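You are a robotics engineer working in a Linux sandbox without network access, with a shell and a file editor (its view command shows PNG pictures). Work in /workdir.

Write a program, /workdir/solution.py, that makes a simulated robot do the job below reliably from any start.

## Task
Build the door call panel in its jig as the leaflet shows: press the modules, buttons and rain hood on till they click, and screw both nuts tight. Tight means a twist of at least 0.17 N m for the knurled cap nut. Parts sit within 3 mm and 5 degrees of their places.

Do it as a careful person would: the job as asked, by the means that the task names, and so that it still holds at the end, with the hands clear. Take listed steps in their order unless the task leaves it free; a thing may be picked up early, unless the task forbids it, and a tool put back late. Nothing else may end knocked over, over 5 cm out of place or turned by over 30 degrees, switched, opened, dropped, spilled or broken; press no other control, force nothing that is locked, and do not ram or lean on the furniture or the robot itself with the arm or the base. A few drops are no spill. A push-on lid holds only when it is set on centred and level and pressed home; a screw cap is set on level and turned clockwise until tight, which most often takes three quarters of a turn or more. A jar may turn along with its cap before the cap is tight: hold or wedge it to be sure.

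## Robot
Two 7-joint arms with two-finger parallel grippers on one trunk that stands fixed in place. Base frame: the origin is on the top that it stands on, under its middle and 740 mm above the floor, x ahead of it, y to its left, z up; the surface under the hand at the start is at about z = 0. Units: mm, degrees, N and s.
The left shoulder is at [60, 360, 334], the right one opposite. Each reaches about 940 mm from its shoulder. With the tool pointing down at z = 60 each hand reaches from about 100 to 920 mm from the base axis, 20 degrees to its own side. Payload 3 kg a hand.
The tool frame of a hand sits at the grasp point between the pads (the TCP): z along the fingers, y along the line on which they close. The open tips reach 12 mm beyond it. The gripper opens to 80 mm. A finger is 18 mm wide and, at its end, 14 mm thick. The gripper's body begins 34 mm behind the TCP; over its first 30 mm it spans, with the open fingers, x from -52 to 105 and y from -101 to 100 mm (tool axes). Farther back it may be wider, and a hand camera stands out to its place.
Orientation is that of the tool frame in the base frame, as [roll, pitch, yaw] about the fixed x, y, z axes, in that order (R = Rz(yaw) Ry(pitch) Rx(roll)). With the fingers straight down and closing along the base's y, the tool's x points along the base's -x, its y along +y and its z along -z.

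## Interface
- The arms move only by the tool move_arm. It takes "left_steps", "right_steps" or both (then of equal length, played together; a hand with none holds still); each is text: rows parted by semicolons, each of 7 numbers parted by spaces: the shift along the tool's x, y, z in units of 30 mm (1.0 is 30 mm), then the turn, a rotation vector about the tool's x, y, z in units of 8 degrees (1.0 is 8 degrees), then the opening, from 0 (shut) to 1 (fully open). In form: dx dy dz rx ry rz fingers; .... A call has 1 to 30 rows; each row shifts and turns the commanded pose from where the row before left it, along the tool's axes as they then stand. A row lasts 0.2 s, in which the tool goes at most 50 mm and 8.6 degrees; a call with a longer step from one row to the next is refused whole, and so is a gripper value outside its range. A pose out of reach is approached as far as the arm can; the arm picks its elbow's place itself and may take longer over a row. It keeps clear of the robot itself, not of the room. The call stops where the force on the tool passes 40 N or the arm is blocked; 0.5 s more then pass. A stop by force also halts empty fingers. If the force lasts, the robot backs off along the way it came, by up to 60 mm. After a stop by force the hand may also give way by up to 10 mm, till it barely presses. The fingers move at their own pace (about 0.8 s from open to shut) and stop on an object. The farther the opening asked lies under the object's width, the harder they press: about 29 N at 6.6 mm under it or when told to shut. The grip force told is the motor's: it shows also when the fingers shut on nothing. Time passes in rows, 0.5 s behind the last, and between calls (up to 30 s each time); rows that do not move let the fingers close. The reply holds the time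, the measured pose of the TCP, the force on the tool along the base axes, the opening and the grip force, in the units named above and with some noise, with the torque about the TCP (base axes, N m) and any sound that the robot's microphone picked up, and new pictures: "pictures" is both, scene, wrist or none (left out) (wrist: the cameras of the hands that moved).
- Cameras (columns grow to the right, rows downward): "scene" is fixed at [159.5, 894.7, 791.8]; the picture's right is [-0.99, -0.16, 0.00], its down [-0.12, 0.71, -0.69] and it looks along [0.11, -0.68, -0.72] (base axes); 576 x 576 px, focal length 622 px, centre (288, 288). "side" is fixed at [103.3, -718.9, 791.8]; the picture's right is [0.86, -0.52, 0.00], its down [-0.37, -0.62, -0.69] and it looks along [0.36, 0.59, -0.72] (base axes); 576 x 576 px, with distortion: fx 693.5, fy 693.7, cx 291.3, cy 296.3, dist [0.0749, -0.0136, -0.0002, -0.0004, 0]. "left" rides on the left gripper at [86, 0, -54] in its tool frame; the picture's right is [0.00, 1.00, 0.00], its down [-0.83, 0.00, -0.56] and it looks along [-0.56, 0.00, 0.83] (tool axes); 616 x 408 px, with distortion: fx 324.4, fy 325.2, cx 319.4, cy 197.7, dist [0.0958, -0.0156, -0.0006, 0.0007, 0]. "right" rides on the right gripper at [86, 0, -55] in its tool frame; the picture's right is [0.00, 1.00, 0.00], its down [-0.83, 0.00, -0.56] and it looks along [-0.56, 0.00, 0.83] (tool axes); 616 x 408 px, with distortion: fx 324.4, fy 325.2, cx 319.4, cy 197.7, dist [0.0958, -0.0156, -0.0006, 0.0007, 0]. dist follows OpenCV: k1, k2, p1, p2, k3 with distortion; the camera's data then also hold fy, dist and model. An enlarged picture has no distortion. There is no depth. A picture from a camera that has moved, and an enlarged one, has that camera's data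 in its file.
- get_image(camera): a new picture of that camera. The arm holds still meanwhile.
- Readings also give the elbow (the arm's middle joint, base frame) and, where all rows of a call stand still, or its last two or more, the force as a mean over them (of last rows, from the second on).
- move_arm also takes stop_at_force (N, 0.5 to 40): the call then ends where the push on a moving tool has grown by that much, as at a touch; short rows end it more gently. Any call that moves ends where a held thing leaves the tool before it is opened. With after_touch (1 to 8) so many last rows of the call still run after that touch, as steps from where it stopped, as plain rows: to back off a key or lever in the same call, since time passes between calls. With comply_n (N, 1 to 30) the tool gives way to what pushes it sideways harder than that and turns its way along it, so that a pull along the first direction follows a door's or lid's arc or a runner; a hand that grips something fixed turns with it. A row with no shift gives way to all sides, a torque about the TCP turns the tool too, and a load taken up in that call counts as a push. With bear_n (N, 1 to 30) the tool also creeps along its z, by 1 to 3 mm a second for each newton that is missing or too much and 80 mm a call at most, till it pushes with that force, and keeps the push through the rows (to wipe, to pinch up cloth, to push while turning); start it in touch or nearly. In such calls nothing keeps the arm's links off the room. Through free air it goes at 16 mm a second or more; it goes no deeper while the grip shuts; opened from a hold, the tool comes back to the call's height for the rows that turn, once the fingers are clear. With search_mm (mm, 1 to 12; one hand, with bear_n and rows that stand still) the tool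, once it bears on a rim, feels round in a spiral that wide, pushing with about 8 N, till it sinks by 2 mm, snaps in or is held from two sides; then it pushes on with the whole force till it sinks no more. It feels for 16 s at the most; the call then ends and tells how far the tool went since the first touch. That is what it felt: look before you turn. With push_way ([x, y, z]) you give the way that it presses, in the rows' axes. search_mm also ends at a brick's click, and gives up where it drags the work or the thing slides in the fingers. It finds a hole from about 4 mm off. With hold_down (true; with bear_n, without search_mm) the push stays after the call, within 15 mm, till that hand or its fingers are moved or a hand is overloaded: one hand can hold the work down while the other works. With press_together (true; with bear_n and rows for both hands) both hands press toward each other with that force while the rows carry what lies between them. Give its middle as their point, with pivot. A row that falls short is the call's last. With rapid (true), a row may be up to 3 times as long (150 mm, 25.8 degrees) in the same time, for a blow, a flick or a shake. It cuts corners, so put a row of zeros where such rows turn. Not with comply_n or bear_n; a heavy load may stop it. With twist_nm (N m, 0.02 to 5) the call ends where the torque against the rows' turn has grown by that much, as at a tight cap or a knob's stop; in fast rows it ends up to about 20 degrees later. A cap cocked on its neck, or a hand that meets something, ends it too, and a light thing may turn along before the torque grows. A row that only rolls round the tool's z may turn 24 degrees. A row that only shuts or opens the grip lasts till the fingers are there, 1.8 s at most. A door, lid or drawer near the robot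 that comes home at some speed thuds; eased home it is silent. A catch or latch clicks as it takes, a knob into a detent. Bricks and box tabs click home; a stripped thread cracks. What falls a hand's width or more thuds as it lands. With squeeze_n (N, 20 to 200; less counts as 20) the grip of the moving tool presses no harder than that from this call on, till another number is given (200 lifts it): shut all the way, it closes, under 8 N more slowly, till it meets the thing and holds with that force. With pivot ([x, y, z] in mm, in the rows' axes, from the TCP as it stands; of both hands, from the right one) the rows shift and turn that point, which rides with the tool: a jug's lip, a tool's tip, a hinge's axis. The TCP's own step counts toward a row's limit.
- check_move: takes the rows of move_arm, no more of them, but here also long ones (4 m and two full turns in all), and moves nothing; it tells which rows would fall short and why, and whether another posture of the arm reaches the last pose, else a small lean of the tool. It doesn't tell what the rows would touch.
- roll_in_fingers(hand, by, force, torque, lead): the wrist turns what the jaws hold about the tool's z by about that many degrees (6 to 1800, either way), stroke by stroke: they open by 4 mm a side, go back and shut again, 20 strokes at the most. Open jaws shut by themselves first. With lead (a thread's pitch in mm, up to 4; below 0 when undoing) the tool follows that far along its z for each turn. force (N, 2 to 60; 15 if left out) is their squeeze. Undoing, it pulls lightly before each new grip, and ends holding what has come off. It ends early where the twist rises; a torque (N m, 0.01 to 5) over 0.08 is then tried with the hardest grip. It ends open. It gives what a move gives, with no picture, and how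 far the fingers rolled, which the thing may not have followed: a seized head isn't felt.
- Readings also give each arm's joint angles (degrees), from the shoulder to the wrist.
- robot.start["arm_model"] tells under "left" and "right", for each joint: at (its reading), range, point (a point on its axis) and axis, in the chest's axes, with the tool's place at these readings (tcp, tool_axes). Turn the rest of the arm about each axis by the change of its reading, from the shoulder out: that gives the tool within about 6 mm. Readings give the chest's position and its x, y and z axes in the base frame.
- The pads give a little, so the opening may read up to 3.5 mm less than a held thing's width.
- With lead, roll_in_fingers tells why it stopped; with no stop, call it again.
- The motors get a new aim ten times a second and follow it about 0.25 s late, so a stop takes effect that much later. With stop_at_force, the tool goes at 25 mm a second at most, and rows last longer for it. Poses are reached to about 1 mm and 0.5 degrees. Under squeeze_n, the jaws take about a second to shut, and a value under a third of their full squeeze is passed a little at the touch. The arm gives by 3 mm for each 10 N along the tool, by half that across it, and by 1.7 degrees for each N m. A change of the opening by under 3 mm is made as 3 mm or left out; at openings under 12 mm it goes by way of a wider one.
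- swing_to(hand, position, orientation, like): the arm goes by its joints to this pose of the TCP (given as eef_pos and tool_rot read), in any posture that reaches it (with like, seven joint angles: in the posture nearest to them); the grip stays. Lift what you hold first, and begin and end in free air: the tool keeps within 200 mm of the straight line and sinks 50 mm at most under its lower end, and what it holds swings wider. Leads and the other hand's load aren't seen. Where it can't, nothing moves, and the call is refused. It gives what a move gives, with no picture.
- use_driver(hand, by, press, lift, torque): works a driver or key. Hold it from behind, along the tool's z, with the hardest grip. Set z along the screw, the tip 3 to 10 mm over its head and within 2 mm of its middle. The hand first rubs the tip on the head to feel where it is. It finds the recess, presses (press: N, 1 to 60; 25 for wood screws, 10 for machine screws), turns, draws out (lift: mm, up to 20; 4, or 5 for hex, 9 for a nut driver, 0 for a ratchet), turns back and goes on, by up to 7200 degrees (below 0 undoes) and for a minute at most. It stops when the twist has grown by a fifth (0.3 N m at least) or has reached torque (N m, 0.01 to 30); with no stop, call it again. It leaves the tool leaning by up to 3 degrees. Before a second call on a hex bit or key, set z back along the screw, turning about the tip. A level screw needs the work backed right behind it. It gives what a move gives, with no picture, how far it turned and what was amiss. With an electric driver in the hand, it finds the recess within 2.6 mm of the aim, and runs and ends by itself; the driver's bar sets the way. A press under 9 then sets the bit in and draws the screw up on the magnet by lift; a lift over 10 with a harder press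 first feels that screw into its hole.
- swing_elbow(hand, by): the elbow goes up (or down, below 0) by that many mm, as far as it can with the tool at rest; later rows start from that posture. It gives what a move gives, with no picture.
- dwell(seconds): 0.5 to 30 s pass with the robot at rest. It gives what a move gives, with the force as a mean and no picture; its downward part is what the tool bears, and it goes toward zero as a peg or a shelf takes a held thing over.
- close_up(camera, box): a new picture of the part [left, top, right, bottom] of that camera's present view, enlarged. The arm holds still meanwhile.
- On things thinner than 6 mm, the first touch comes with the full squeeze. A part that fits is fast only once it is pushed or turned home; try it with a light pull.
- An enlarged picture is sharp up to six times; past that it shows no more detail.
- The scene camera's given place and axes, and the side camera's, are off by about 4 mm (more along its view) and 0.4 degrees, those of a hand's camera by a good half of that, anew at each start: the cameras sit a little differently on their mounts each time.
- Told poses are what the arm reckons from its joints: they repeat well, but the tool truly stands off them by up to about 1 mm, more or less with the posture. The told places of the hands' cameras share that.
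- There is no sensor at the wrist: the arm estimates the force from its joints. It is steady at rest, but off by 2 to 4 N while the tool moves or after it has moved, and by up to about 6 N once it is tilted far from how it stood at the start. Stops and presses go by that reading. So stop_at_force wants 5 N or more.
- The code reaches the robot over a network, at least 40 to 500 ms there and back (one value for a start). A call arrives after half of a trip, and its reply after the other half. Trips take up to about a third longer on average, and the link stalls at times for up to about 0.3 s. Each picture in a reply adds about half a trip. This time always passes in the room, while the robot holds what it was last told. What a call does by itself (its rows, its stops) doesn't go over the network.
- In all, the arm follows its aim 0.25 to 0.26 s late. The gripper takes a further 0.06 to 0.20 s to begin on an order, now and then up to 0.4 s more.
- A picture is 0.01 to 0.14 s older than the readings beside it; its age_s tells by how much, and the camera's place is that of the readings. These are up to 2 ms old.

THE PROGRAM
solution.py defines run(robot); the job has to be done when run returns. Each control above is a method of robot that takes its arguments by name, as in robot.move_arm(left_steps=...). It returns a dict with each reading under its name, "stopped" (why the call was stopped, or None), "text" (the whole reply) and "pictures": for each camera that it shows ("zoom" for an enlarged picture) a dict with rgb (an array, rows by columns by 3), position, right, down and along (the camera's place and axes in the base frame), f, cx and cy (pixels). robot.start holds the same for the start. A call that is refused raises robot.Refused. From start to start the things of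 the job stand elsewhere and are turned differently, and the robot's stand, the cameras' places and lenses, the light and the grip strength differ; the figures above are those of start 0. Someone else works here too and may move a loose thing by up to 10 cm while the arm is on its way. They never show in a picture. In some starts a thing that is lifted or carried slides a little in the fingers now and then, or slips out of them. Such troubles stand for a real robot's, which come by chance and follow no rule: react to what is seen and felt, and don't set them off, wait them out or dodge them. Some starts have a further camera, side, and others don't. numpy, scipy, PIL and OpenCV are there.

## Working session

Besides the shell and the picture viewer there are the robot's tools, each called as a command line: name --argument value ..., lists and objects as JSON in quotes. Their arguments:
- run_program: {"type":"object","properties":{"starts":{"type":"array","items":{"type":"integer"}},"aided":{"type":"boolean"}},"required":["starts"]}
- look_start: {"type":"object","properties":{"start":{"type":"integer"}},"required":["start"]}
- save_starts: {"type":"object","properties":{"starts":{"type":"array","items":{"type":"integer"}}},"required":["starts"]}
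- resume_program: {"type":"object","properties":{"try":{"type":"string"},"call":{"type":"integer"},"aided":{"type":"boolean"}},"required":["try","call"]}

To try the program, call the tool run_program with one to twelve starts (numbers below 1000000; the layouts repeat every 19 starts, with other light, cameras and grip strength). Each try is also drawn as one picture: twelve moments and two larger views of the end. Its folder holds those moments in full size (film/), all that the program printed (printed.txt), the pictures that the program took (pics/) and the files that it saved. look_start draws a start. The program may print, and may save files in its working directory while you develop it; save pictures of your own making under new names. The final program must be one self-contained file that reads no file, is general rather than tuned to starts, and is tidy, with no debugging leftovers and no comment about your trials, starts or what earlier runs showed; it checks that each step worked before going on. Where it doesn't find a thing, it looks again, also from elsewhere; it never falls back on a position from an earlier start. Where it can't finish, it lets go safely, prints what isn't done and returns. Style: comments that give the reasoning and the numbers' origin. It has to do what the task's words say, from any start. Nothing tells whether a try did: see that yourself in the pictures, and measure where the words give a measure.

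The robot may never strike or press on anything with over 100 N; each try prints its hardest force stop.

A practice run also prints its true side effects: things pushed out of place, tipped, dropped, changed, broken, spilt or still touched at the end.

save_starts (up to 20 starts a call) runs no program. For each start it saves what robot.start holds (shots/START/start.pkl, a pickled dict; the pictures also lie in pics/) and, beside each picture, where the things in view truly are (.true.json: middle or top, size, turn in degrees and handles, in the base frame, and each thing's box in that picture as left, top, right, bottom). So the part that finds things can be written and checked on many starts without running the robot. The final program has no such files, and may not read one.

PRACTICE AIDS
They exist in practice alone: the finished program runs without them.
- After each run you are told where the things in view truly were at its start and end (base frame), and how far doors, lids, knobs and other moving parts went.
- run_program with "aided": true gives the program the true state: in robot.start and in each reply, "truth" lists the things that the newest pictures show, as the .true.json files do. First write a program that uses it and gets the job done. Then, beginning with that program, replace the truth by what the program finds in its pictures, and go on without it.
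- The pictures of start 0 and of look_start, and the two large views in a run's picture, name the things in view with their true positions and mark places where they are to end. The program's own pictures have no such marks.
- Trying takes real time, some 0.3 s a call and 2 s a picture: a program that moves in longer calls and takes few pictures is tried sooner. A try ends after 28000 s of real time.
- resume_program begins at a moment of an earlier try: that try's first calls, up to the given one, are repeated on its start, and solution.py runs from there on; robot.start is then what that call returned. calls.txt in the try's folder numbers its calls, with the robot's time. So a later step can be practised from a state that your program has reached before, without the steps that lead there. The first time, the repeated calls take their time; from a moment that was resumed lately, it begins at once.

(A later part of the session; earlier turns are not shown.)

```bash
cd /workdir && cat src/55_room.py src/65_grasp.py
```

```text
# ---------------------------------------------------------------------------------------------
# What is known of the room
# ---------------------------------------------------------------------------------------------

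class Thing:
    def __init__(self, kind, x=0.0, z=0.0):
        self.kind, self.shape = kind, SHAPES[kind]
        self.seat = shift(x, 0, z)              # its place in the panel, from the jig's underside
        self.pose, self.score = None, 0.0       # where it lies, and how well it was seen there
        self.last_seen = None                   # where to look first when it is lost
        self.aslant = False                     # whether it may lie other than flat on the table
        self.searches = 0                       # how often it was sought since it was last held
        self.seated = False                     # whether it lies on its seat, loose or not
        self.fitted = False                     # whether it is part of the panel
        self.tries = 0                          # how often it was taken to its seat

    @property
    def item(self):
        return self.shape, self.pose

    @property
    def middle(self):
        return apply(self.pose, self.shape.middle)

    def put(self, pose, score=1.0, aslant=False):
        self.pose, self.score, self.aslant = pose, score, aslant

    def lose(self, place=None):
        self.last_seen = self.middle if place is None else place
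        self.pose, self.score, self.seated = None, 0.0, False


CELL = 5
GROUND = np.stack(np.meshgrid(np.arange(-150, 900, CELL), np.arange(-800, 1000, CELL), 0.0,
                              indexing='ij'), -1)[:, :, 0]


def on_ground(view, mask):
    """A mask of pixels, carried over to the cells of the ground."""
    uv = view.project(GROUND)
    return (sample(mask.astype(np.uint8), uv.round()) > 0) & view.inside(uv)


class Room:
    def __init__(self, things):
        self.things = things
        self.leaflet = Thing('leaflet')
        self.clutter = np.zeros((0, 4))
        self.snapped = False        # whether a click was heard since a part was last picked up
        self.mat = np.array([[-150, -800], [900, 1000]])
        # Till the table has been seen, the hands stay high and come no nearer to the wall.
        self.floor, self.wall = 290.0, 720.0

    def known(self, without=()):
        return [t.item for t in (*self.things, self.leaflet)
                if t.pose is not None and t not in without]

    def unexplained(self, view, *without):
        """The pixels over the mat that show neither it, nor the robot, nor a known thing."""
        mask = (view.paints[..., 0] < 0.3) & ~view.hidden & ~view.covered(self.known(without), 3)
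        v, u = np.nonzero(mask)
        places = view.ground(np.c_[u, v])[:, :2]
        mask[v, u] = ((places > self.mat[0]) & (places < self.mat[1])).all(1)
        return cv2.morphologyEx(mask.astype(np.uint8), cv2.MORPH_OPEN, np.ones((2, 2)))

    def expected(self, view, without):
        """How well each pixel fits the paint that the mat and the known things would show there."""
        solids = [(paint, apply(T, corners)) for shape, T in self.known([without])
                  for paint, corners in shape.solids]
        drawn = np.zeros(view.rgb.shape[:2], np.uint8)
        for paint, corners in sorted(solids, key=lambda solid: solid[1][:, 2].max()):
            cv2.fillConvexPoly(drawn, view.outline(corners), list(PAINTS).index(paint))
        near = [cv2.dilate(np.uint8(drawn == i), None) for i in range(len(PAINTS))]
        return (view.paints * np.dstack(near)).max(2)

    def chart_mat(self, views):
        """Find the mat's edges, and the leaflet from the bare mat round its foot."""
        bare = np.any([on_ground(v, (v.paints[..., 0] > 0.5) & ~v.hidden) for v in views], axis=0)
        labels, _ = ndimage.label(ndimage.binary_opening(bare, iterations=2))
        cells = GROUND[labels == np.bincount(labels[labels > 0]).argmax()][:, :2]
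        self.mat = np.percentile(cells, [0.7, 99.9], axis=0)
        # The table ends 40 mm beyond the mat, and the wall stands right behind it.
        self.floor, self.wall = 45.0, self.mat[1, 0] + 35

        x, y = np.mgrid[-300:301:CELL, -300:301:CELL]
        best = (0.4, None)
        for yaw in range(-130, -49, 2):     # the leaflet faces the robot, more or less
            along, back, _ = apply(turn(z=-yaw), np.stack([x, y, 0 * x], -1)).transpose(2, 0, 1)
            outside = np.maximum(np.abs(along) - 210, -96.5 - back)
            inner, outer = (outside < 0) & (back < -20), (outside > 0) & (outside < 25) & (back < 0)
            merit = cv2.filter2D(bare.astype(np.float32), -1, outer / outer.sum() - 4 * inner / inner.sum(),
                                 borderType=cv2.BORDER_CONSTANT)
            # The mat's own far edge looks much the same from the front.
            merit[GROUND[..., 0] > self.mat[1, 0] + 40] = 0
            if merit.max() > best[0]:
                best = merit.max(), on_table(*GROUND.reshape(-1, 3)[merit.argmax(), :2], yaw)
        if best[1] is not None:
            self.leaflet.pose, _ = fit_pose(self.leaflet.shape, best[1], views, [4, 4, 0.5, 0.1, 0.1, 1])
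        return bare

    def chart_clutter(self, views, bare):
        """Whatever else stands on the mat counts as 80 mm high, more than a tub or a carton."""
        foreign = np.any([on_ground(view, self.unexplained(view)) for view in views], axis=0)
        cells = GROUND[::2, ::2][ndimage.binary_opening(foreign & ~bare, iterations=2)[::2, ::2]]
        self.clutter = spheres(np.vstack([cells + [0, 0, z] for z in (10, 30, 50, 70)]), 10)

    def obstacles(self, without=()):
        return np.vstack([self.clutter, *[spheres(apply(T, shape.bulk), 0)
                                          for shape, T in self.known(without)]])

    def link_gap(self, links):
        tall = self.obstacles()
        gap = sphere_gap(links, tall[tall[:, 2] > 60])
        return np.minimum.reduce([gap, (links[..., 2] - links[..., 3]).min(1),
                                  self.wall - (links[..., 0] + links[..., 3]).max(1)])

    def box_gaps(self, boxes, poses, obstacles, floor, enough):
        """How far some boxes keep off obstacles, floor and wall at each pose, up to `enough`."""
        corners = box_corners(boxes) @ poses[:, :3, :3].transpose(0, 2, 1) + poses[:, None, :3, 3]
        lows, highs = corners.min(1), corners.max(1)
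        gaps = np.minimum(lows[:, 2] - floor, self.wall - highs[:, 0]).clip(max=enough)

        def within(points, low, high):
            reach = enough + points[:, 3:]
            return points[((points[:, :3] > low - reach) & (points[:, :3] < high + reach)).all(1)]

        obstacles = within(obstacles, lows.min(0), highs.max(0))
        for i in np.flatnonzero(gaps > 0) if len(obstacles) else ():
            near = within(obstacles, lows[i], highs[i])
            if not len(near):
                continue
            near[:, :3] = apply(inverse(poses[i]), near[:, :3])
            near = within(near, boxes[..., 0].min(0), boxes[..., 1].max(0))
            gaps[i] = (box_distance(boxes, near[:, :3]) - near[:, 3]).min(initial=gaps[i])
        return gaps

    def travel_gap(self, poses, gap, load):
        """How far the hand and its load keep off the room at each of the tool's poses."""
        bulk = [(hand_boxes(load.width if load else gap), poses)]
        if load:
            bulk.append((load.thing.shape.bounds, poses @ inverse(load.grasp)))
        obstacles = self.obstacles()
        return np.min([self.box_gaps(*b, obstacles, self.floor, 20) for b in bulk], axis=0)


# ---------------------------------------------------------------------------------------------
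# Choosing the arm, the grasp, and a spot for a change of grip. Costs add up; 1 is a mild drawback.
# ---------------------------------------------------------------------------------------------

MOST_LEAN = 45      # beyond it the gripper's body meets the table

Grasps = collections.namedtuple('Grasps', 'poses widths costs ways')
# The part is let go at the target and comes to rest at the result, which is None for its seat.
Move = collections.namedtuple('Move', 'cost arm grasp width target result')
NO_MOVE = Move(np.inf, *[None] * 5)


@functools.lru_cache(maxsize=None)
def grasps(shape):
    """Every way to pinch a shape, as poses of the tool in its frame; `ways` numbers their turns."""
    pad = np.array([(x, 0, z) for x in np.linspace(-8, 8, 9) for z in np.linspace(-5, 11, 9)])
    rows, flips = [], (np.eye(4), turn(z=180))
    turns = shape.symmetries[:(len(shape.symmetries) + 1) // 2]     # the flips give the other half
    for way, (S, (axis, box, offsets, cost), lean) in enumerate(
            itertools.product(turns, shape.pinches, range(0, 360, 15))):
        onto_axis = turn(x=90 * (axis == 'z'), z=90 * (axis == 'x'))
        frame = S @ shift(*box.mean(0)) @ onto_axis
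        half = np.abs((box[1] - box[0]) @ onto_axis[:3, :3]) / 2
        R = turn(y=lean) @ DOWN
        back = -R[:3, 2]
        for offset in offsets:
            # The fingers come along a ray through this point, and reach so deep past the surface.
            point = offset * np.eye(3)[np.abs(R[:3, 0]).argmax()]
            surface = ((half - np.sign(back) * point) / (np.abs(back) + 1e-9)).min()
            for depth in range(4, 20, 2):
                T = shift(*(point + back * (surface + TIP - depth))) @ R
                share = (np.abs(apply(T, pad)) <= half).all(1).mean()     # of the pad, that bears
                if share > 0.15:
                    total = cost + 4 * (1 - share) ** 2 + 2 * abs(offset) / shape.size[:2].max()
                    rows += [(frame @ T @ F, 2 * half[1], total, 2 * way + i) for i, F in enumerate(flips)]
    return Grasps(*map(np.array, zip(*rows)))


def hood_presses():
    """Poses with a fingertip 8 mm over each side wall of the hood, to press it down evenly."""
    rows = []
    for yaw, flip, lean in itertools.product((0, -18, 18, -36, 36), (0, 180), range(-30, 31, 15)):
        T = shift(-4, 0, 41) @ turn(z=yaw + flip) @ turn(y=lean) @ DOWN @ shift(z=-TIP)
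        gap = 52 / math.cos(math.radians(yaw)) - 14     # the walls' middles, less a finger
        rows.append((T, gap - JAW_ROOM, abs(yaw) / 15, len(rows)))
    return Grasps(*map(np.array, zip(*rows)))


def holds(thing):
    return hood_presses() if thing.kind == 'hood' and thing.seated else grasps(thing.shape)


def lean_costs(tools, most):
    """The fingers should point about straight down."""
    lean = np.degrees(np.arccos(-tools[:, 2, 2].clip(-1, 1)))
    return np.where(lean > most + 3, np.inf, (lean / most) ** 2)


def screwed(stud, angle):
    """A clockwise turn about a stud's axis."""
    return stud @ turn(z=-angle) @ inverse(stud)


class Planner:
    def __init__(self, room, arms):
        self.room, self.arms = room, arms
        self.failures = []      # (arm, tool pose) where something went wrong
        self.at = None          # the same for where the work is going on
        self.obstacles, self.rated = None, {}       # kept while one plan is made

    def room_costs(self, thing, pose, wanted, picking):
        """What the wanted grasps cost on a thing at a pose, where the hand has under 5 mm of room."""
        G = holds(thing)
        costs = self.rated.setdefault((pose.tobytes(), picking), np.full(len(wanted), np.nan))
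        wanted = wanted & np.isnan(costs)
        obstacles = self.obstacles
        if picking:
            obstacles = np.vstack([obstacles, spheres(apply(pose, thing.shape.bulk), 0)])
        for width in np.unique(G.widths[wanted]):
            index = np.flatnonzero(wanted & (G.widths == width))
            boxes = hand_boxes(width + JAW_ROOM) if picking else hand_boxes(width, JAW_ROOM)
            # The gripper's body is known less well than its fingers.
            gaps = np.minimum(*[self.room.box_gaps(part, pose @ G.poses[index], obstacles, 0, 5)
                                for part in (boxes[:6], boxes[6:] + (-3, 3))])
            costs[index] = np.where(gaps < 0.8, np.inf, (5 - gaps) ** 2 / 6)
        return np.nan_to_num(costs, nan=np.inf, posinf=np.inf)

    def reach_costs(self, arm, tools, stud=None):
        """What the postures cost. A nut needs a good first turn on its stud before it is let go."""
        q, costs = arm.postures(tools, HOVER)
        free = np.isfinite(costs)
        for angle in () if stud is None else (30, 60, 90, 120):
            further, cost = arm.postures(screwed(stud, angle) @ tools)
            free &= np.isfinite(cost) & (np.abs(further - q).max(1) < angle + 40)
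            costs += np.where(free, cost / 6, 180 / angle)
        failed = np.zeros(len(tools))
        for other, T in filter(None, self.failures):
            off = inverse(T) @ tools
            alike = np.trace(off, axis1=1, axis2=2) > 3.9       # turned by under 18 degrees
            near = np.linalg.norm(off[:, :3, 3], axis=1) < 30
            failed += (other is arm) * near * np.where(alike, 1, 0.3)
        return costs + failed ** 2

    def moves(self, thing, pose, ends, most_lean, stud=None):
        """The ways for one arm to take a thing from a pose to some (target, result), best first."""
        G, targets = holds(thing), np.array([target for target, _ in ends])
        leans = np.array([lean_costs(T @ G.poses, most_lean) for T in targets])
        picks = G.costs + lean_costs(pose @ G.poses, MOST_LEAN)
        picks[np.isinf(leans).all(0)] = np.inf
        picks += self.room_costs(thing, pose, np.isfinite(picks), True)
        rows = []
        for t, T in enumerate(targets):
            costs = picks + leans[t]
            costs += self.room_costs(thing, T, np.isfinite(costs), False)
            for way in np.unique(G.ways[np.isfinite(costs)]):
                g = np.where(G.ways == way, costs, np.inf).argmin()
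                rows.append((costs[g], g, t))
        if not rows:
            return []
        costs, g, t = map(np.array, zip(*rows))
        found, (unique, spread) = [], np.unique(g, return_inverse=True)
        for arm in self.arms:
            totals = costs + self.reach_costs(arm, pose @ G.poses[unique])[spread]
            index = np.flatnonzero(np.isfinite(totals))
            if not len(index):
                continue
            totals[index] += self.reach_costs(arm, targets[t[index]] @ G.poses[g[index]], stud)
            found += [Move(totals[i], arm, G.poses[g[i]], G.widths[g[i]], *ends[t[i]])
                      for i in np.flatnonzero(np.isfinite(totals))]
        return sorted(found, key=lambda move: move.cost)

    def to_seat(self, thing, pose, seat):
        ends = [(pose, None)] if thing.seated else [(seat @ S, None) for S in thing.shape.symmetries]
        return next(iter(self.moves(thing, pose, ends, 30, seat if thing.kind == 'nut' else None)), NO_MOVE)

    def spots(self, pose, seat):
        """Free spots on the mat, apart from each other, the handiest first."""
        cells = GROUND[::4, ::4].reshape(-1, 3)
        cells = cells[((cells[:, :2] > self.room.mat[0] + 120) & (cells[:, :2] < self.room.mat[1] - 120)).all(1)]
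        obstacles = np.vstack([self.obstacles, self.arms[0].body()])
        obstacles = obstacles[obstacles[:, 2] < 200]
        free = cKDTree(obstacles[obstacles[:, 3] == 0, :2]).query(cells[:, :2])[0]
        for x, y, _, radius in obstacles[obstacles[:, 3] > 0]:
            free = np.minimum(free, np.hypot(*(cells[:, :2] - (x, y)).T) - radius)

        def stretch(arm, points):
            """With the tool down an arm reaches from 300 to 790 mm round its base."""
            way = np.linalg.norm((points - arm.chain.shoulder)[..., :2], axis=-1)
            return np.square(np.maximum(np.abs(way - 540) - 100, 0) / 100)

        costs = np.maximum(90 - free, 0) / 20 + np.linalg.norm(cells - pose[:3, 3], axis=1) / 300
        costs += np.maximum(200 - cells[:, 0], 0) / 100     # between the bases, room is short
        for end in (pose[:3, 3], seat[:3, 3]):
            costs += np.min([stretch(arm, cells) + stretch(arm, end) for arm in self.arms], axis=0)
        costs[free < 40] = np.inf
        while np.isfinite(costs).any():
            spot = cells[costs.argmin()]
            yield spot
            costs[np.linalg.norm(cells - spot, axis=1) < 70] = np.inf

    def to_table(self, thing, pose, spot, rest):
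        """The best moves that lay a thing down at a spot, one for each way that it may face.

        A small part that has to be turned over may be set down 15 degrees short, on one edge; it
        tips back only from 35 degrees on, so it falls into place as the fingers open.
        """
        shape, ends = thing.shape, []
        level = np.array([on_table(*spot[:2], yaw) @ rest for yaw in range(0, 360, 30)])
        gaps = self.room.box_gaps(shape.bounds, level, self.obstacles, -99, 15)
        tilts = [np.eye(4)]
        if abs(pose[2, :3] @ rest[2, :3]) < 0.5 and not shape.is_long:
            tilts.append(turn(*(15 * np.cross(pose[2, :3], rest[2, :3]))))
        for result, tilt in itertools.product(level[gaps >= 15], tilts):
            edge = shape.corners[apply(result @ tilt, shape.corners)[:, 2].argmin()]
            edge = edge + (shape.middle - edge) * np.abs(rotvec(tilt)) / 15
            ends.append((result @ shift(*edge) @ tilt @ shift(*-edge), result))
        best = {}
        for move in self.moves(thing, pose, ends, MOST_LEAN) if ends else []:
            best.setdefault(move.result.tobytes(), move)
        return list(best.values())

    def plan(self, thing, seat, straight=True):
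        self.obstacles, self.rated = self.room.obstacles([thing]), {}
        return self.best_move(thing, thing.pose, seat, 0 if thing.seated else 3, 20, straight)

    def best_move(self, thing, pose, seat, stops, spots, straight=True):
        """The next move that brings a part nearer to its seat, at the cost of all that remain.

        On its way the part may be laid down so many times, for each at one of so many spots: to
        get it out of a tight place, to pass it to the other arm, or to turn it a quarter over.
        """
        best = self.to_seat(thing, pose, seat) if straight else NO_MOVE
        for rest in thing.shape.rests:
            onward = round(1 - rest[2, 2])      # the quarter turns that are left to do from there
            if onward >= stops or rest[2, 2] < pose[2, 2] - 0.8:
                continue
            for count, spot in enumerate(itertools.islice(self.spots(pose, seat), spots)):
                # A move costs about 3 and a stop 2. The longer the search, the less it asks for.
                if best.cost < 5 * (onward + 1) + 0.7 * count:
                    break
                for move in self.to_table(thing, pose, spot, rest)[:2]:
                    cost = move.cost + 2 + self.best_move(thing, move.result, seat, onward, 5).cost
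                    best = move._replace(cost=cost) if cost < best.cost else best
        return best
```

```bash
cd /workdir && cat src/60_arm.py tools/dbg.py
```

```text
# ---------------------------------------------------------------------------------------------
# An arm: rows, swings, routes and its camera
# ---------------------------------------------------------------------------------------------

class Trouble(Exception):
    """A step did not go as planned; the caller looks again and makes a new plan."""


# A held thing, the tool's pose in its frame, and its width between the pads.
Load = collections.namedtuple('Load', 'thing grasp width')

JAW_ROOM = 8        # how much wider than a part the fingers come and go
LINK_ROOM = 13      # what check_move keeps free between the robot's links
HOVER = 60          # from so high over a grasp, the hand's camera sees the part and what is round it

# Facing backward, an arm turns the narrow side of its shoulder to the other one's work.
PARKED = np.array([-158.0, 12, 0, 108, 0, 60, -45])


def divided(path, step):
    """A path of postures with more put in, so that no joint turns by over a step at a time."""
    return np.vstack([np.linspace(a, b, 2 + int(np.abs(b - a).max() / step))
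                      for a, b in zip(path, path[1:])])


class Arm:
    def __init__(self, robot, name, room):
        self.robot, self.name, self.room, self.reply = robot, name, room, robot.start
        self.chain = Chain(robot.start['arm_model'][name], np.array(robot.start['chest position']))
        self.other, self.rng = None, np.random.default_rng(0)
        self.aim = self.pose                        # the commanded pose, which rows add to
        self.gap = min(self.read('opening'), 80.0)  # the commanded opening
        self.load = None                            # what the fingers hold
        picture = robot.start['pictures'][name]
        self.camera = inverse(self.pose) @ camera_pose(picture)     # in the tool frame
        self.lens = {key: picture[key] for key in ('f', 'cx', 'cy', 'dist')}
        self.size = np.array(picture['rgb'].shape[1::-1])
        self.mat = None                             # the mat's colour in this camera

    def note(self, reply):
        self.reply = self.other.reply = reply
        self.room.snapped |= any(line.startswith('heard') and 'snap' in line
                                 for line in reply['text'].splitlines())
        # A held thing reads up to 3.5 mm narrower than it is.
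        if self.load and self.read('opening') < self.load.width - 5:
            thing, self.load, self.aim = self.load.thing, None, self.pose
            thing.lose(self.pose[:3, 3])
            raise Trouble(f'the {thing.kind} slipped out of the fingers')

    def read(self, key):
        return self.reply[f'{self.name}_{key}']

    @property
    def pose(self):
        T = shift(*self.read('eef_pos'))
        T[:3, :3] = Rotation.from_euler('xyz', self.read('tool_rot'), degrees=True).as_matrix()
        return T

    @property
    def joints(self):
        return np.array(self.read('joint angles'))

    # -- straight moves --

    def rows(self, poses, step, rate, rest=0):
        """Calls whose rows lead from the commanded pose through the poses, then stand still."""
        rows, at = [], self.aim
        for A, B in zip((self.aim, *poses), poses):
            way, angle = apart(A, B)
            n = max(1, math.ceil(way / step), math.ceil(angle / rate))
            for i in range(n):
                # The robot rounds a row to 0.1 mm, so each one makes up for the one before.
                D = inverse(at) @ nudge(A, difference(A, B) * (i + 1) / n)
                by, about = D[:3, 3].round(1), rotvec(D).round(1)
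                at = at @ shift(*by) @ turn(*about)
                rows.append([*by / 30, *about / 8])
        rows = [' '.join(f'{v:.5f}' for v in [*row, self.gap / 80])
                for row in rows + [[0] * 6] * rest]
        return [{f'{self.name}_steps': '; '.join(rows[i:i + 30])} for i in range(0, len(rows), 30)]

    def can(self, *poses):
        """Whether the robot's own check lets the tool pass through these poses from here."""
        return 'fall short' not in self.robot.check_move(**self.rows(poses, 2000, 90)[0])['text']

    def move(self, *poses, step=30.0, rate=8.3, rest=0, **options):
        """Move straight through the poses; gives why the call was stopped, or None."""
        for steps in self.rows(poses, step, rate, rest):
            self.note(self.robot.move_arm(**steps, **options))
            short = 'out of reach' in self.reply['text']
            if short or self.reply['stopped']:
                self.aim = self.pose
                return self.reply['stopped'] or 'out of reach'
        self.aim = self.pose if 'bear_n' in options else [self.aim, *poses][-1]
        return None

    def touch(self, tool, slow):
        """Move to a pose till something is felt, the last mm at 10 mm/s; tells whether it was.

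        The force reads up to 4 N off in motion; the arm's lag adds 8 N to the 8 N that stop it.
        """
        return bool(self.move(shift(z=slow) @ tool, step=10, stop_at_force=8)
                    or self.move(tool, step=2, stop_at_force=8))

    def grip(self, gap, **options):
        if gap != self.gap:
            self.gap = min(gap, 80.0)
            self.move(rest=1, **options)

    # -- postures and routes --

    def body(self, other=PARKED):
        """The rest of the robot as this arm's obstacles, with the other arm in a posture."""
        axes = [arm.chain.shoulder[:2] for arm in (self, self.other)]
        # check_move keeps the hand 101 mm off a base's axis.
        bases = [(*axis, z, 101 if z < 170 else 72) for axis in axes for z in range(20, 300, 20)]
        # The mast between the bases: a puck, a plate on it, and a pole that leans backward.
        mast = [*[(0, 0, z, 50) for z in (10, 40)],
                *[(x, y, 98, 19) for x in range(45, -100, -15) for y in (-11, 11)],
                *[((100 - z) / 5, 0, z, 22) for z in range(115, 640, 15)]]
        return np.vstack([bases, mast, self.other.chain.links(other)[0] + [0, 0, 0, LINK_ROOM]])

    def self_gap(self, q, other=PARKED):
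        """How far each posture keeps the arm and its hand off the rest of the robot."""
        body, links = self.body(other), self.chain.links(q)
        back = np.linalg.inv(self.chain.forward(q)[0])
        near = np.concatenate([np.broadcast_to(body, (len(q), *body.shape)), links[:, :5]], 1)
        local = near[..., :3] @ back[:, :3, :3].transpose(0, 2, 1) + back[:, None, :3, 3]
        hand = (box_distance(hand_boxes(40)[:-1], local) - near[..., 3]).min(1)
        foreign = np.hypot(*(body[:, :2] - self.chain.shoulder[:2]).T) > 1
        forearm, shoulder = links[:, 8:, None], links[:, None, :2]
        folded = np.linalg.norm((forearm - shoulder)[..., :3], axis=3) - (forearm + shoulder)[..., 3]
        return np.minimum.reduce([hand, sphere_gap(links[:, :7], body[foreign]),
                                  sphere_gap(links[:, 8:], body), folded.min((1, 2)) - LINK_ROOM])

    def postures(self, targets, rise=0):
        """For each tool pose: the best posture so high over it, from which the tool can come
        straight down, and its cost (infinite where there is none)."""
        best, least = np.zeros((len(targets), 7)), np.full(len(targets), np.inf)
        for elbow in (0.0, -40.0, 40.0):
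            index = np.flatnonzero(least > 1.5)
            if not len(index):
                break
            q, reached = self.chain.natural(targets[index], elbow)
            q, index = q[reached], index[reached]
            if not len(index):
                continue
            top, reached = self.chain.solve(shift(z=rise) @ targets[index], q, free=True)
            gap = np.min([self.self_gap(q), self.self_gap(top),
                          self.room.link_gap(self.chain.links(q)[:, 5:])], 0)
            # The arm is stretched when the fourth joint reads about 27.
            slack = np.min([(self.chain.slack(p), (p[:, 3] - 33) / 2) for p in (q, top)], (0, 1))
            cost = (np.maximum(30 - gap, 0) / 15 + np.maximum(6 - gap, 0) / 2
                    + np.maximum(12 - slack, 0) / 4
                    + np.maximum(np.abs(q[:, 4]) - 45, 0) / 60 + abs(elbow) / 40)
            cost[(gap < 0) | (slack < 2) | ~reached] = np.inf
            better = cost < least[index]
            best[index[better]], least[index[better]] = top[better], cost[better]
        return best, least

    def raised(self, q, rise):
        """The posture from which move_arm goes straight down to q, or None."""
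        T = self.chain.forward(q)[0]
        for z in np.linspace(0, rise, math.ceil(abs(rise) / 25) + 1)[1:]:
            q, reached = self.chain.solve(shift(z=z) @ T, q, free=True)
            if not reached[0] or self.chain.slack(q)[0] < 2:
                return None
        return q.reshape(7)

    def leg(self, start, goal, height):
        """Postures along the joints' own way, with the tool kept level or lifted to a height."""
        ends = []
        for q in (start, goal):
            ends.append(self.raised(q, max(height - self.chain.forward(q)[0][0, 2, 3], 0)))
            if ends[-1] is None:
                return None
        n = math.ceil(np.abs(ends[1] - ends[0])[:6].max() / 35 + 0.01)
        q = np.linspace(*ends, n + 1)
        T = self.chain.forward(q)[0]
        T[:, 2, 3] = np.linspace(T[0, 2, 3], T[-1, 2, 3], n + 1)
        level, reached = self.chain.solve(T, q)
        keep = reached & (np.abs(level - q).max(1) < 25) & (self.chain.slack(level) > 2)
        q[keep] = level[keep]
        return [start, *q, goal]

    def gaps(self, q):
        """Per posture: how far it keeps off the rest of the robot, and off the room."""
        links = self.room.link_gap(self.chain.links(q)[:, 5:])
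        hand = self.room.travel_gap(self.chain.forward(q)[0], self.gap, self.load)
        return np.c_[self.self_gap(q, self.other.joints), np.minimum(links, hand)]

    def plain_route(self, start, goal, needed):
        """A path that goes up, across and down, as low as possible; None if there is none."""
        # A detour leads over the middle of the table, or close round the arm's own base.
        vias = [np.r_[j1, j2, 0, j4, 0, j6, (start[6] + goal[6]) / 2]
                for j2, j4, j6 in ((-5, 150, 35), (-30, 140, 70))
                for j1 in ((start[0] + goal[0]) / 2, 30)]
        for height in (0, 110, 150, 220, 300, 380):
            for stops in [[start, goal]] + [[start, via, goal] for via in vias if height > 110]:
                legs = [self.leg(a, b, height) for a, b in zip(stops, stops[1:])]
                if None not in legs and (self.gaps(divided(sum(legs, []), 4)) >= needed).all():
                    return sum(legs, [])
        return None

    def random_route(self, start, goal, needed):
        """Grow clear paths from both ends toward random postures, till both reach the same one."""
        trees, spread = ([[start]], [[goal]]), np.array([25, 20, 8, 20, 25, 25, 60])
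        for _ in range(300):
            target = start + self.rng.random() * (goal - start) + self.rng.normal(0, spread)
            target = target.clip(self.chain.low + 6, self.chain.high - 6)
            arrived = []
            for tree in trees:
                path = min(tree, key=lambda path: norm((path[-1] - target) / spread))
                q = divided([path[-1], target], 4)
                clear = (self.gaps(q) >= needed).all(1)
                if clear.all() or clear.argmin() > 4:
                    tree.append([*path, target if clear.all() else q[clear.argmin() - 2]])
                arrived.append(clear.all())
            if all(arrived):
                return divided(trees[0][-1] + trees[1][-1][::-1], 45)
        return None

    def travel(self, goal, pose=None):
        """Swing to a posture along a clear route, and end at the pose given for it."""
        if goal is not PARKED and np.abs(self.other.joints - PARKED).max() > 15:
            self.other.travel(PARKED)
        for route in (self.plain_route, self.random_route, self.random_route):
            # A path keeps 5 mm off the robot and 15 mm off the room, or as much as its ends do.
            needed = np.minimum(self.gaps(np.array([self.joints, goal])).min(0), (5, 15)) - 2
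            path = route(self.joints, goal, needed)
            if path is not None:
                with contextlib.suppress(self.robot.Refused):
                    return self.swing_along(path, pose)
        raise Trouble(f'the {self.name} arm has no clear way')

    def swing_along(self, path, pose):
        for q in path:
            if np.abs(q - self.joints).max() < 2:
                continue
            # The arm's model is good to some mm only, so the very last pose is told exactly.
            last = pose is not None and np.abs(q - path[-1]).max() < 2
            T = pose if last else self.chain.forward(q)[0][0]
            angles = Rotation.from_matrix(T[:3, :3]).as_euler('xyz', degrees=True)
            try:
                reply = self.robot.swing_to(hand=self.name, position=T[:3, 3].tolist(),
                                            orientation=angles.tolist(), like=q.tolist())
                self.aim = T
                self.note(reply)
            except self.robot.Refused:
                # A swing keeps further off the robot's body than rows along the same way do.
                poses = [*self.chain.forward(divided([self.joints, q], 12))[0][1:-1], T]
                if not self.can(*poses):
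                    raise
                self.move(*poses, step=15, rate=5)
            if self.reply['stopped'] or apart(T, self.pose)[0] > 4:
                self.aim = self.pose
                raise Trouble(f'the {self.name} arm stopped on its way')
        if pose is not None and max(apart(self.aim, pose)) > 0.1:
            self.move(pose)

    def clear_height(self, tool):
        """How far over a pose the hand and its load are free to travel."""
        rises = np.arange(HOVER, 180, 10)
        poses = np.array([shift(z=z) @ tool for z in rises])
        return rises[self.room.travel_gap(poses, self.gap, self.load).clip(max=15).argmax()]

    def hover(self, tool):
        """Go over a pose, to a clear height if the arm reaches it, ready to come straight down."""
        for rise in (self.clear_height(tool), HOVER):
            (top,), (cost,) = self.postures(tool[None], rise)
            if np.isfinite(cost):
                self.travel(top, shift(z=rise) @ tool)
                if self.can(tool):
                    return
        raise Trouble(f'the {self.name} arm cannot reach down there')

    def rise(self, base):
        """Go straight up to the clear height over a pose below the tool."""
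        way = base[2, 3] + self.clear_height(base) - self.aim[2, 3]
        if way > 1:
            self.move(shift(z=way) @ self.aim, step=15)

    def let_go(self):
        """Open the fingers a little, and lift them clear."""
        self.load = None
        if self.gap == 0:
            self.grip(self.read('opening') + JAW_ROOM + 0.5)
        self.rise(self.aim)

    # -- the hand's camera --

    def look(self, points=None):
        """An undistorted picture: the whole view, or enlarged round some points."""
        # The camera's told place strays up to 2 mm from the tool's, so the settled tool's is used.
        self.note(self.robot.dwell(seconds=0.5))
        low, high = np.zeros(2), self.size
        if points is not None:
            p = apply(inverse(self.pose @ self.camera), points)
            xy = p[:, :2] / np.maximum(p[:, 2:], 1)
            r2 = np.square(xy).sum(1, keepdims=True).clip(max=1.5)
            k1, k2 = self.lens['dist'][:2]
            uv = self.lens['f'] * xy * (1 + k1 * r2 + k2 * r2 ** 2) + [self.lens['cx'], self.lens['cy']]
            low, high = uv.min(0).clip(0, self.size), uv.max(0).clip(0, self.size)
        half = np.maximum((high - low) / 2, self.size / 12)      # sharp up to six times
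        middle = np.clip((low + high) / 2, half, self.size - half)
        box = [int(v) for v in (*(middle - half), *(middle + half))]
        picture = self.robot.close_up(camera=self.name, box=box)['pictures']['zoom']
        view = View(picture, self.pose @ self.camera, self.mat)
        view.blockers = [(fingers_shape(round(self.read('opening'))), self.pose)]
        view.robot = np.vstack([self.body(self.other.joints), self.chain.links(self.joints)[0, :9]])
        view.robot[:, 3] = view.robot[:, 3].clip(min=32)    # so that none of the mast peeps out
        return view


# ---- development logging ----
import os, sys, time, warnings
warnings.simplefilter('ignore')
np.set_printoptions(precision=2, suppress=True, linewidth=200)
_S = dict(n=0, t=0.0, calls=0, robot=None, truth=None)
_LOG = open('log.txt', 'w', buffering=1)
def log(*a): print('%4d %6.1f' % (_S['calls'], _S['t']), *a, file=_LOG)
def ypr(T): return ' '.join('%.1f' % v for v in np.r_[T[:3, 3], Rotation.from_matrix(T[:3, :3]).as_euler('xyz', degrees=True)])
def vec(v): return '[' + ' '.join('%.2f' % x for x in v) + ']'
def _wrap(owner, name, after):
    old = owner[name] if isinstance(owner, dict) else getattr(owner, name)
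    def new(*a, **k):
        r = old(*a, **k); after(r, *a, **k); return r
    owner.__setitem__(name, new) if isinstance(owner, dict) else setattr(owner, name, new)
def _save(view, items, tag):
    im = view.rgb.copy()
    for shape, T in items:
        for u, v in view.project(apply(T, shape.points[view.visible(shape, T)])):
            cv2.circle(im, (int(u * 16), int(v * 16)), 10, (255, 0, 255), -1, cv2.LINE_AA, 4)
    name = 'o%04d_%s.jpg' % (_S['calls'], tag); cv2.imwrite(name, im[..., ::-1], [cv2.IMWRITE_JPEG_QUALITY, 88])
def _keep(view, tag, **more):
    import pickle
    pickle.dump(dict(rgb=cv2.imencode('.png', view.rgb)[1], f=view.f, centre=view.centre, pose=view.pose, mat=view.mat, robot=view.robot, truth=_S['truth'], **more), open('v%04d_%s.pkl' % (_S['calls'], tag), 'wb'))
def _kind(shape): return next((k for k, s in SHAPES.items() if s is shape), 'panel')
def _fit(r, shape, guess, views, freedom, axes=np.eye(4)):
    f = sys._getframe(2); who = f.f_code.co_name
    if who in ('confirm', 'inspect'): return
    if who == '<listcomp>': who = sys._getframe(3).f_code.co_name
    if who == 'view_load' and freedom[0] == 3 and r[1] < .45: return
    d = difference(guess, r[0]); R = axes[:3, :3]
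    log('  fit', who, _kind(shape), 'sup %.2f' % r[1], 'by', vec(np.r_[d[:3] @ R, d[3:] @ R]), '' if who in ('view_load', 'fit_mount') else ypr(r[0]))
    _save(views[0], [(shape, r[0])], who + '_' + _kind(shape))
_wrap(globals(), 'fit_pose', _fit)
def _confirm(r, view, shape, guess):
    if sys._getframe(2).f_code.co_name == 'identify': return
    log('  confirm', _kind(shape), 'score %.2f paint %.2f' % (r[0], paint_scores(view, paint_template(shape, r[1], 4), r[1][None])[0]), 'by', vec(difference(guess, r[1])), ypr(r[1])); _save(view, [(shape, r[1])], 'confirm_' + _kind(shape))
_wrap(globals(), 'confirm', _confirm)
def _identify(r, view, kinds, spots, pitch, *a):
    if pitch < 10: _keep(view, 'id', spots=spots, kinds=list(kinds))
    second = next((e for e in r if e[1] != r[0][1]), None) if r else None
    log('  identify', len(spots), '%.2f %s %s' % (r[0][0], r[0][1], ypr(r[0][2])) if r else list(kinds), '| %.2f %s' % second[:2] if second else '')
    if r and (pitch < 10 or r[0][0] > .4): _save(view, [(SHAPES[r[0][1]], r[0][2])], 'id_' + r[0][1])
_wrap(globals(), 'identify', _identify)
def _lean(T): return round(math.copysign(math.degrees(math.acos(min(1, -T[2, 2]))), T[2, 0]))
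def _plan(m, self, thing, seat, *a):
    log('PLAN', thing.kind, 'cpu %.0f' % time.process_time(), *([] if m.arm is None else [m.arm.name, 'cost %.1f w %.0f lean %d/%d' % (m.cost, m.width, _lean(thing.pose @ m.grasp), _lean(m.target @ m.grasp)), 'G', ypr(m.grasp), '->', 'seat' if m.result is None else ypr(m.result)]))
_wrap(Planner, 'plan', _plan)
def _down(r, self, arm, target):
    c = box_corners(arm.load.thing.shape.bounds); off = apply(arm.pose @ inverse(arm.load.grasp), c) - apply(target, c)
    log('  down' if r < 3.5 else '  HIGH', arm.load.thing.kind, 'mean', vec(off.mean(0)), 'max %.1f' % off[:, 2].max())
_wrap(Job, 'height_over', _down)
_wrap(Job, 'lower', lambda r, self, arm, target: log('  lower %.2f' % r))
_wrap(Arm, 'random_route', lambda r, self, a, b, n: log('  random_route', self.name, None if r is None else len(r), a.round(), b.round(), n))
_note = Arm.note
def note(self, reply):
    _S['t'] = reply['time']
    extra = [l[:130] for l in reply['text'].split('\n') if not l.startswith(('left_', 'right_', 'chest', 'time', 'stops so')) and 'joints allow' not in l and 'changed by as much' not in l]
    f = sys._getframe(2); who = f.f_code.co_name
    if who == 'look' or who == 'touch' and not extra[1:] and 'heard' not in reply['text']: pass
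    elif extra or reply['stopped'] or who == 'grip' and self.gap == 0 and f.f_back.f_code.co_name != 'screw':
        n = self.name
        log('   ', who, n[0], 'z %.1f' % reply[n + '_eef_pos'][2], 'F', reply[n + '_contact_force'], 'M', reply[n + '_moment'], 'o', reply[n + '_opening'], reply[n + '_grip_force'], 'STOP' if reply['stopped'] else '', *extra)
    _note(self, reply)
Arm.note = note
def _ti(self, *a): Exception.__init__(self, *a); log('TROUBLE', *a)
Trouble.__init__ = _ti
class Spy:
    def __init__(self, robot):
        self._r = robot
        if 'left' not in (robot.start.get('pictures') or {}) or 'right' not in robot.start['pictures']:
            pics = {n: robot.get_image(camera=n)['pictures'][n] for n in ('left', 'right')}
            self.start = {**robot.start, 'pictures': pics}
    def __getattr__(self, k):
        v = getattr(self._r, k)
        if k in ('start', 'Refused'): return v
        def call(**kw):
            _S['calls'] += 1
            try: r = v(**kw)
            except self._r.Refused as e:
                log('REFUSED', k, str(e)[:100], np.round(kw.get('like', 0), 0), 'from', _S.get('q', {}).get(kw.get('hand')), 'other', _S.get('q', {}).get({'left': 'right', 'right': 'left'}.get(kw.get('hand')))); raise
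            if 'left_joint angles' in r: _S['q'] = {n: np.round(r[n + '_joint angles']) for n in ('left', 'right')}
            if k == 'dwell': _S['last'] = r
            if k == 'close_up' and 'last' in _S:
                n, l = kw['camera'], _S['last']; T = shift(*l[n + '_eef_pos']); T[:3, :3] = Rotation.from_euler('xyz', l[n + '_tool_rot'], degrees=True).as_matrix()
                print(n, _S['calls'], *apply(inverse(T), r['pictures']['zoom']['position']).round(2), file=open('mounts.txt', 'a'))
            if r.get('truth'): _S['truth'] = r['truth']
            return r
        return call
def _truth(r, self, arm, part, *a):
    seat = self.seat(part, part.pose); d = difference(seat, part.pose); R = self.jig.pose[:3, :3]
    t = [t for t in _S['truth'] or [] if part.kind in t['name'] and norm(np.array(t['centre']) - part.middle) < 30]
    log('  CHECK', part.kind, 'miss %.1f' % r, vec(np.r_[d[:3] @ R, d[3:] @ R]), *([t[0]['centre'], t[0]['yaw'], t[0].get('tilt')] if t else []))
_wrap(Job, 'check_seat', _truth)
_wrap(Job, 'free_turn', lambda r, self, arm, stud, way: way > 0 and log('  stroke', 8 * len(r), 'z %.1f aim %.1f nut %.1f' % (arm.pose[2, 3], arm.aim[2, 3], stud[2, 3]), 'F', arm.read('contact_force'), 'o', arm.read('opening')))
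def _inspect(r, self, thing, guess):
    log('  inspect', thing.kind, '%.2f' % r, 'guess', ypr(guess), *([] if thing.pose is None else ['now', ypr(thing.pose)]), *[[t['centre'], t['yaw'], t.get('tilt')] for t in _S['truth'] or [] if thing.kind in t['name'] and norm(np.array(t['centre']) - apply(guess, thing.shape.middle)) < 60])
    for i, v in enumerate(_S['round'][:2]): _save(v, [(thing.shape, guess if thing.pose is None else thing.pose)], 'inspect%d' % i)
def _round(r, self, thing, point, height, corners=None):
    _S['round'] = r
    for i, v in enumerate(r): _keep(v, 'round%d' % i, kind=thing.kind, point=point, known=[(_kind(s), T) for s, T in self.room.known([thing])], tool=v.blockers[0][1], area=self.room.mat)
_wrap(Finder, 'inspect', _inspect); _wrap(Finder, 'views_round', _round)
import pickle, base64
def _dump(job):
    r = job.room
    st = dict(things=[{k: v for k, v in vars(t).items() if k != 'shape'} for t in (*r.things, r.leaflet)], room={k: v for k, v in vars(r).items() if k not in ('things', 'leaflet')},
              arms=[dict(mat=a.mat, aim=a.aim, gap=a.gap, camera=a.camera) for a in job.arms])
    pickle.dump(st, open('state_%04d.pkl' % _S['calls'], 'wb'))
def _restore(job, st):
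    r = job.room
    for t, d in zip((*r.things, r.leaflet), st['things']): vars(t).update(d)
    vars(r).update(st['room'])
    for a, d in zip(job.arms, st['arms']): vars(a).update(d)
_advance = Job.advance
def advance(self, part, *a): _dump(self); return _advance(self, part, *a)
Job.advance = advance
_run = run
_print = print
def print(*a, **k):
    if k or not str(a[0]).startswith('Trying'): _print(*a, **k)
def run(robot):
    _run(Spy(robot)); log('END cpu %.0f' % time.process_time())
```

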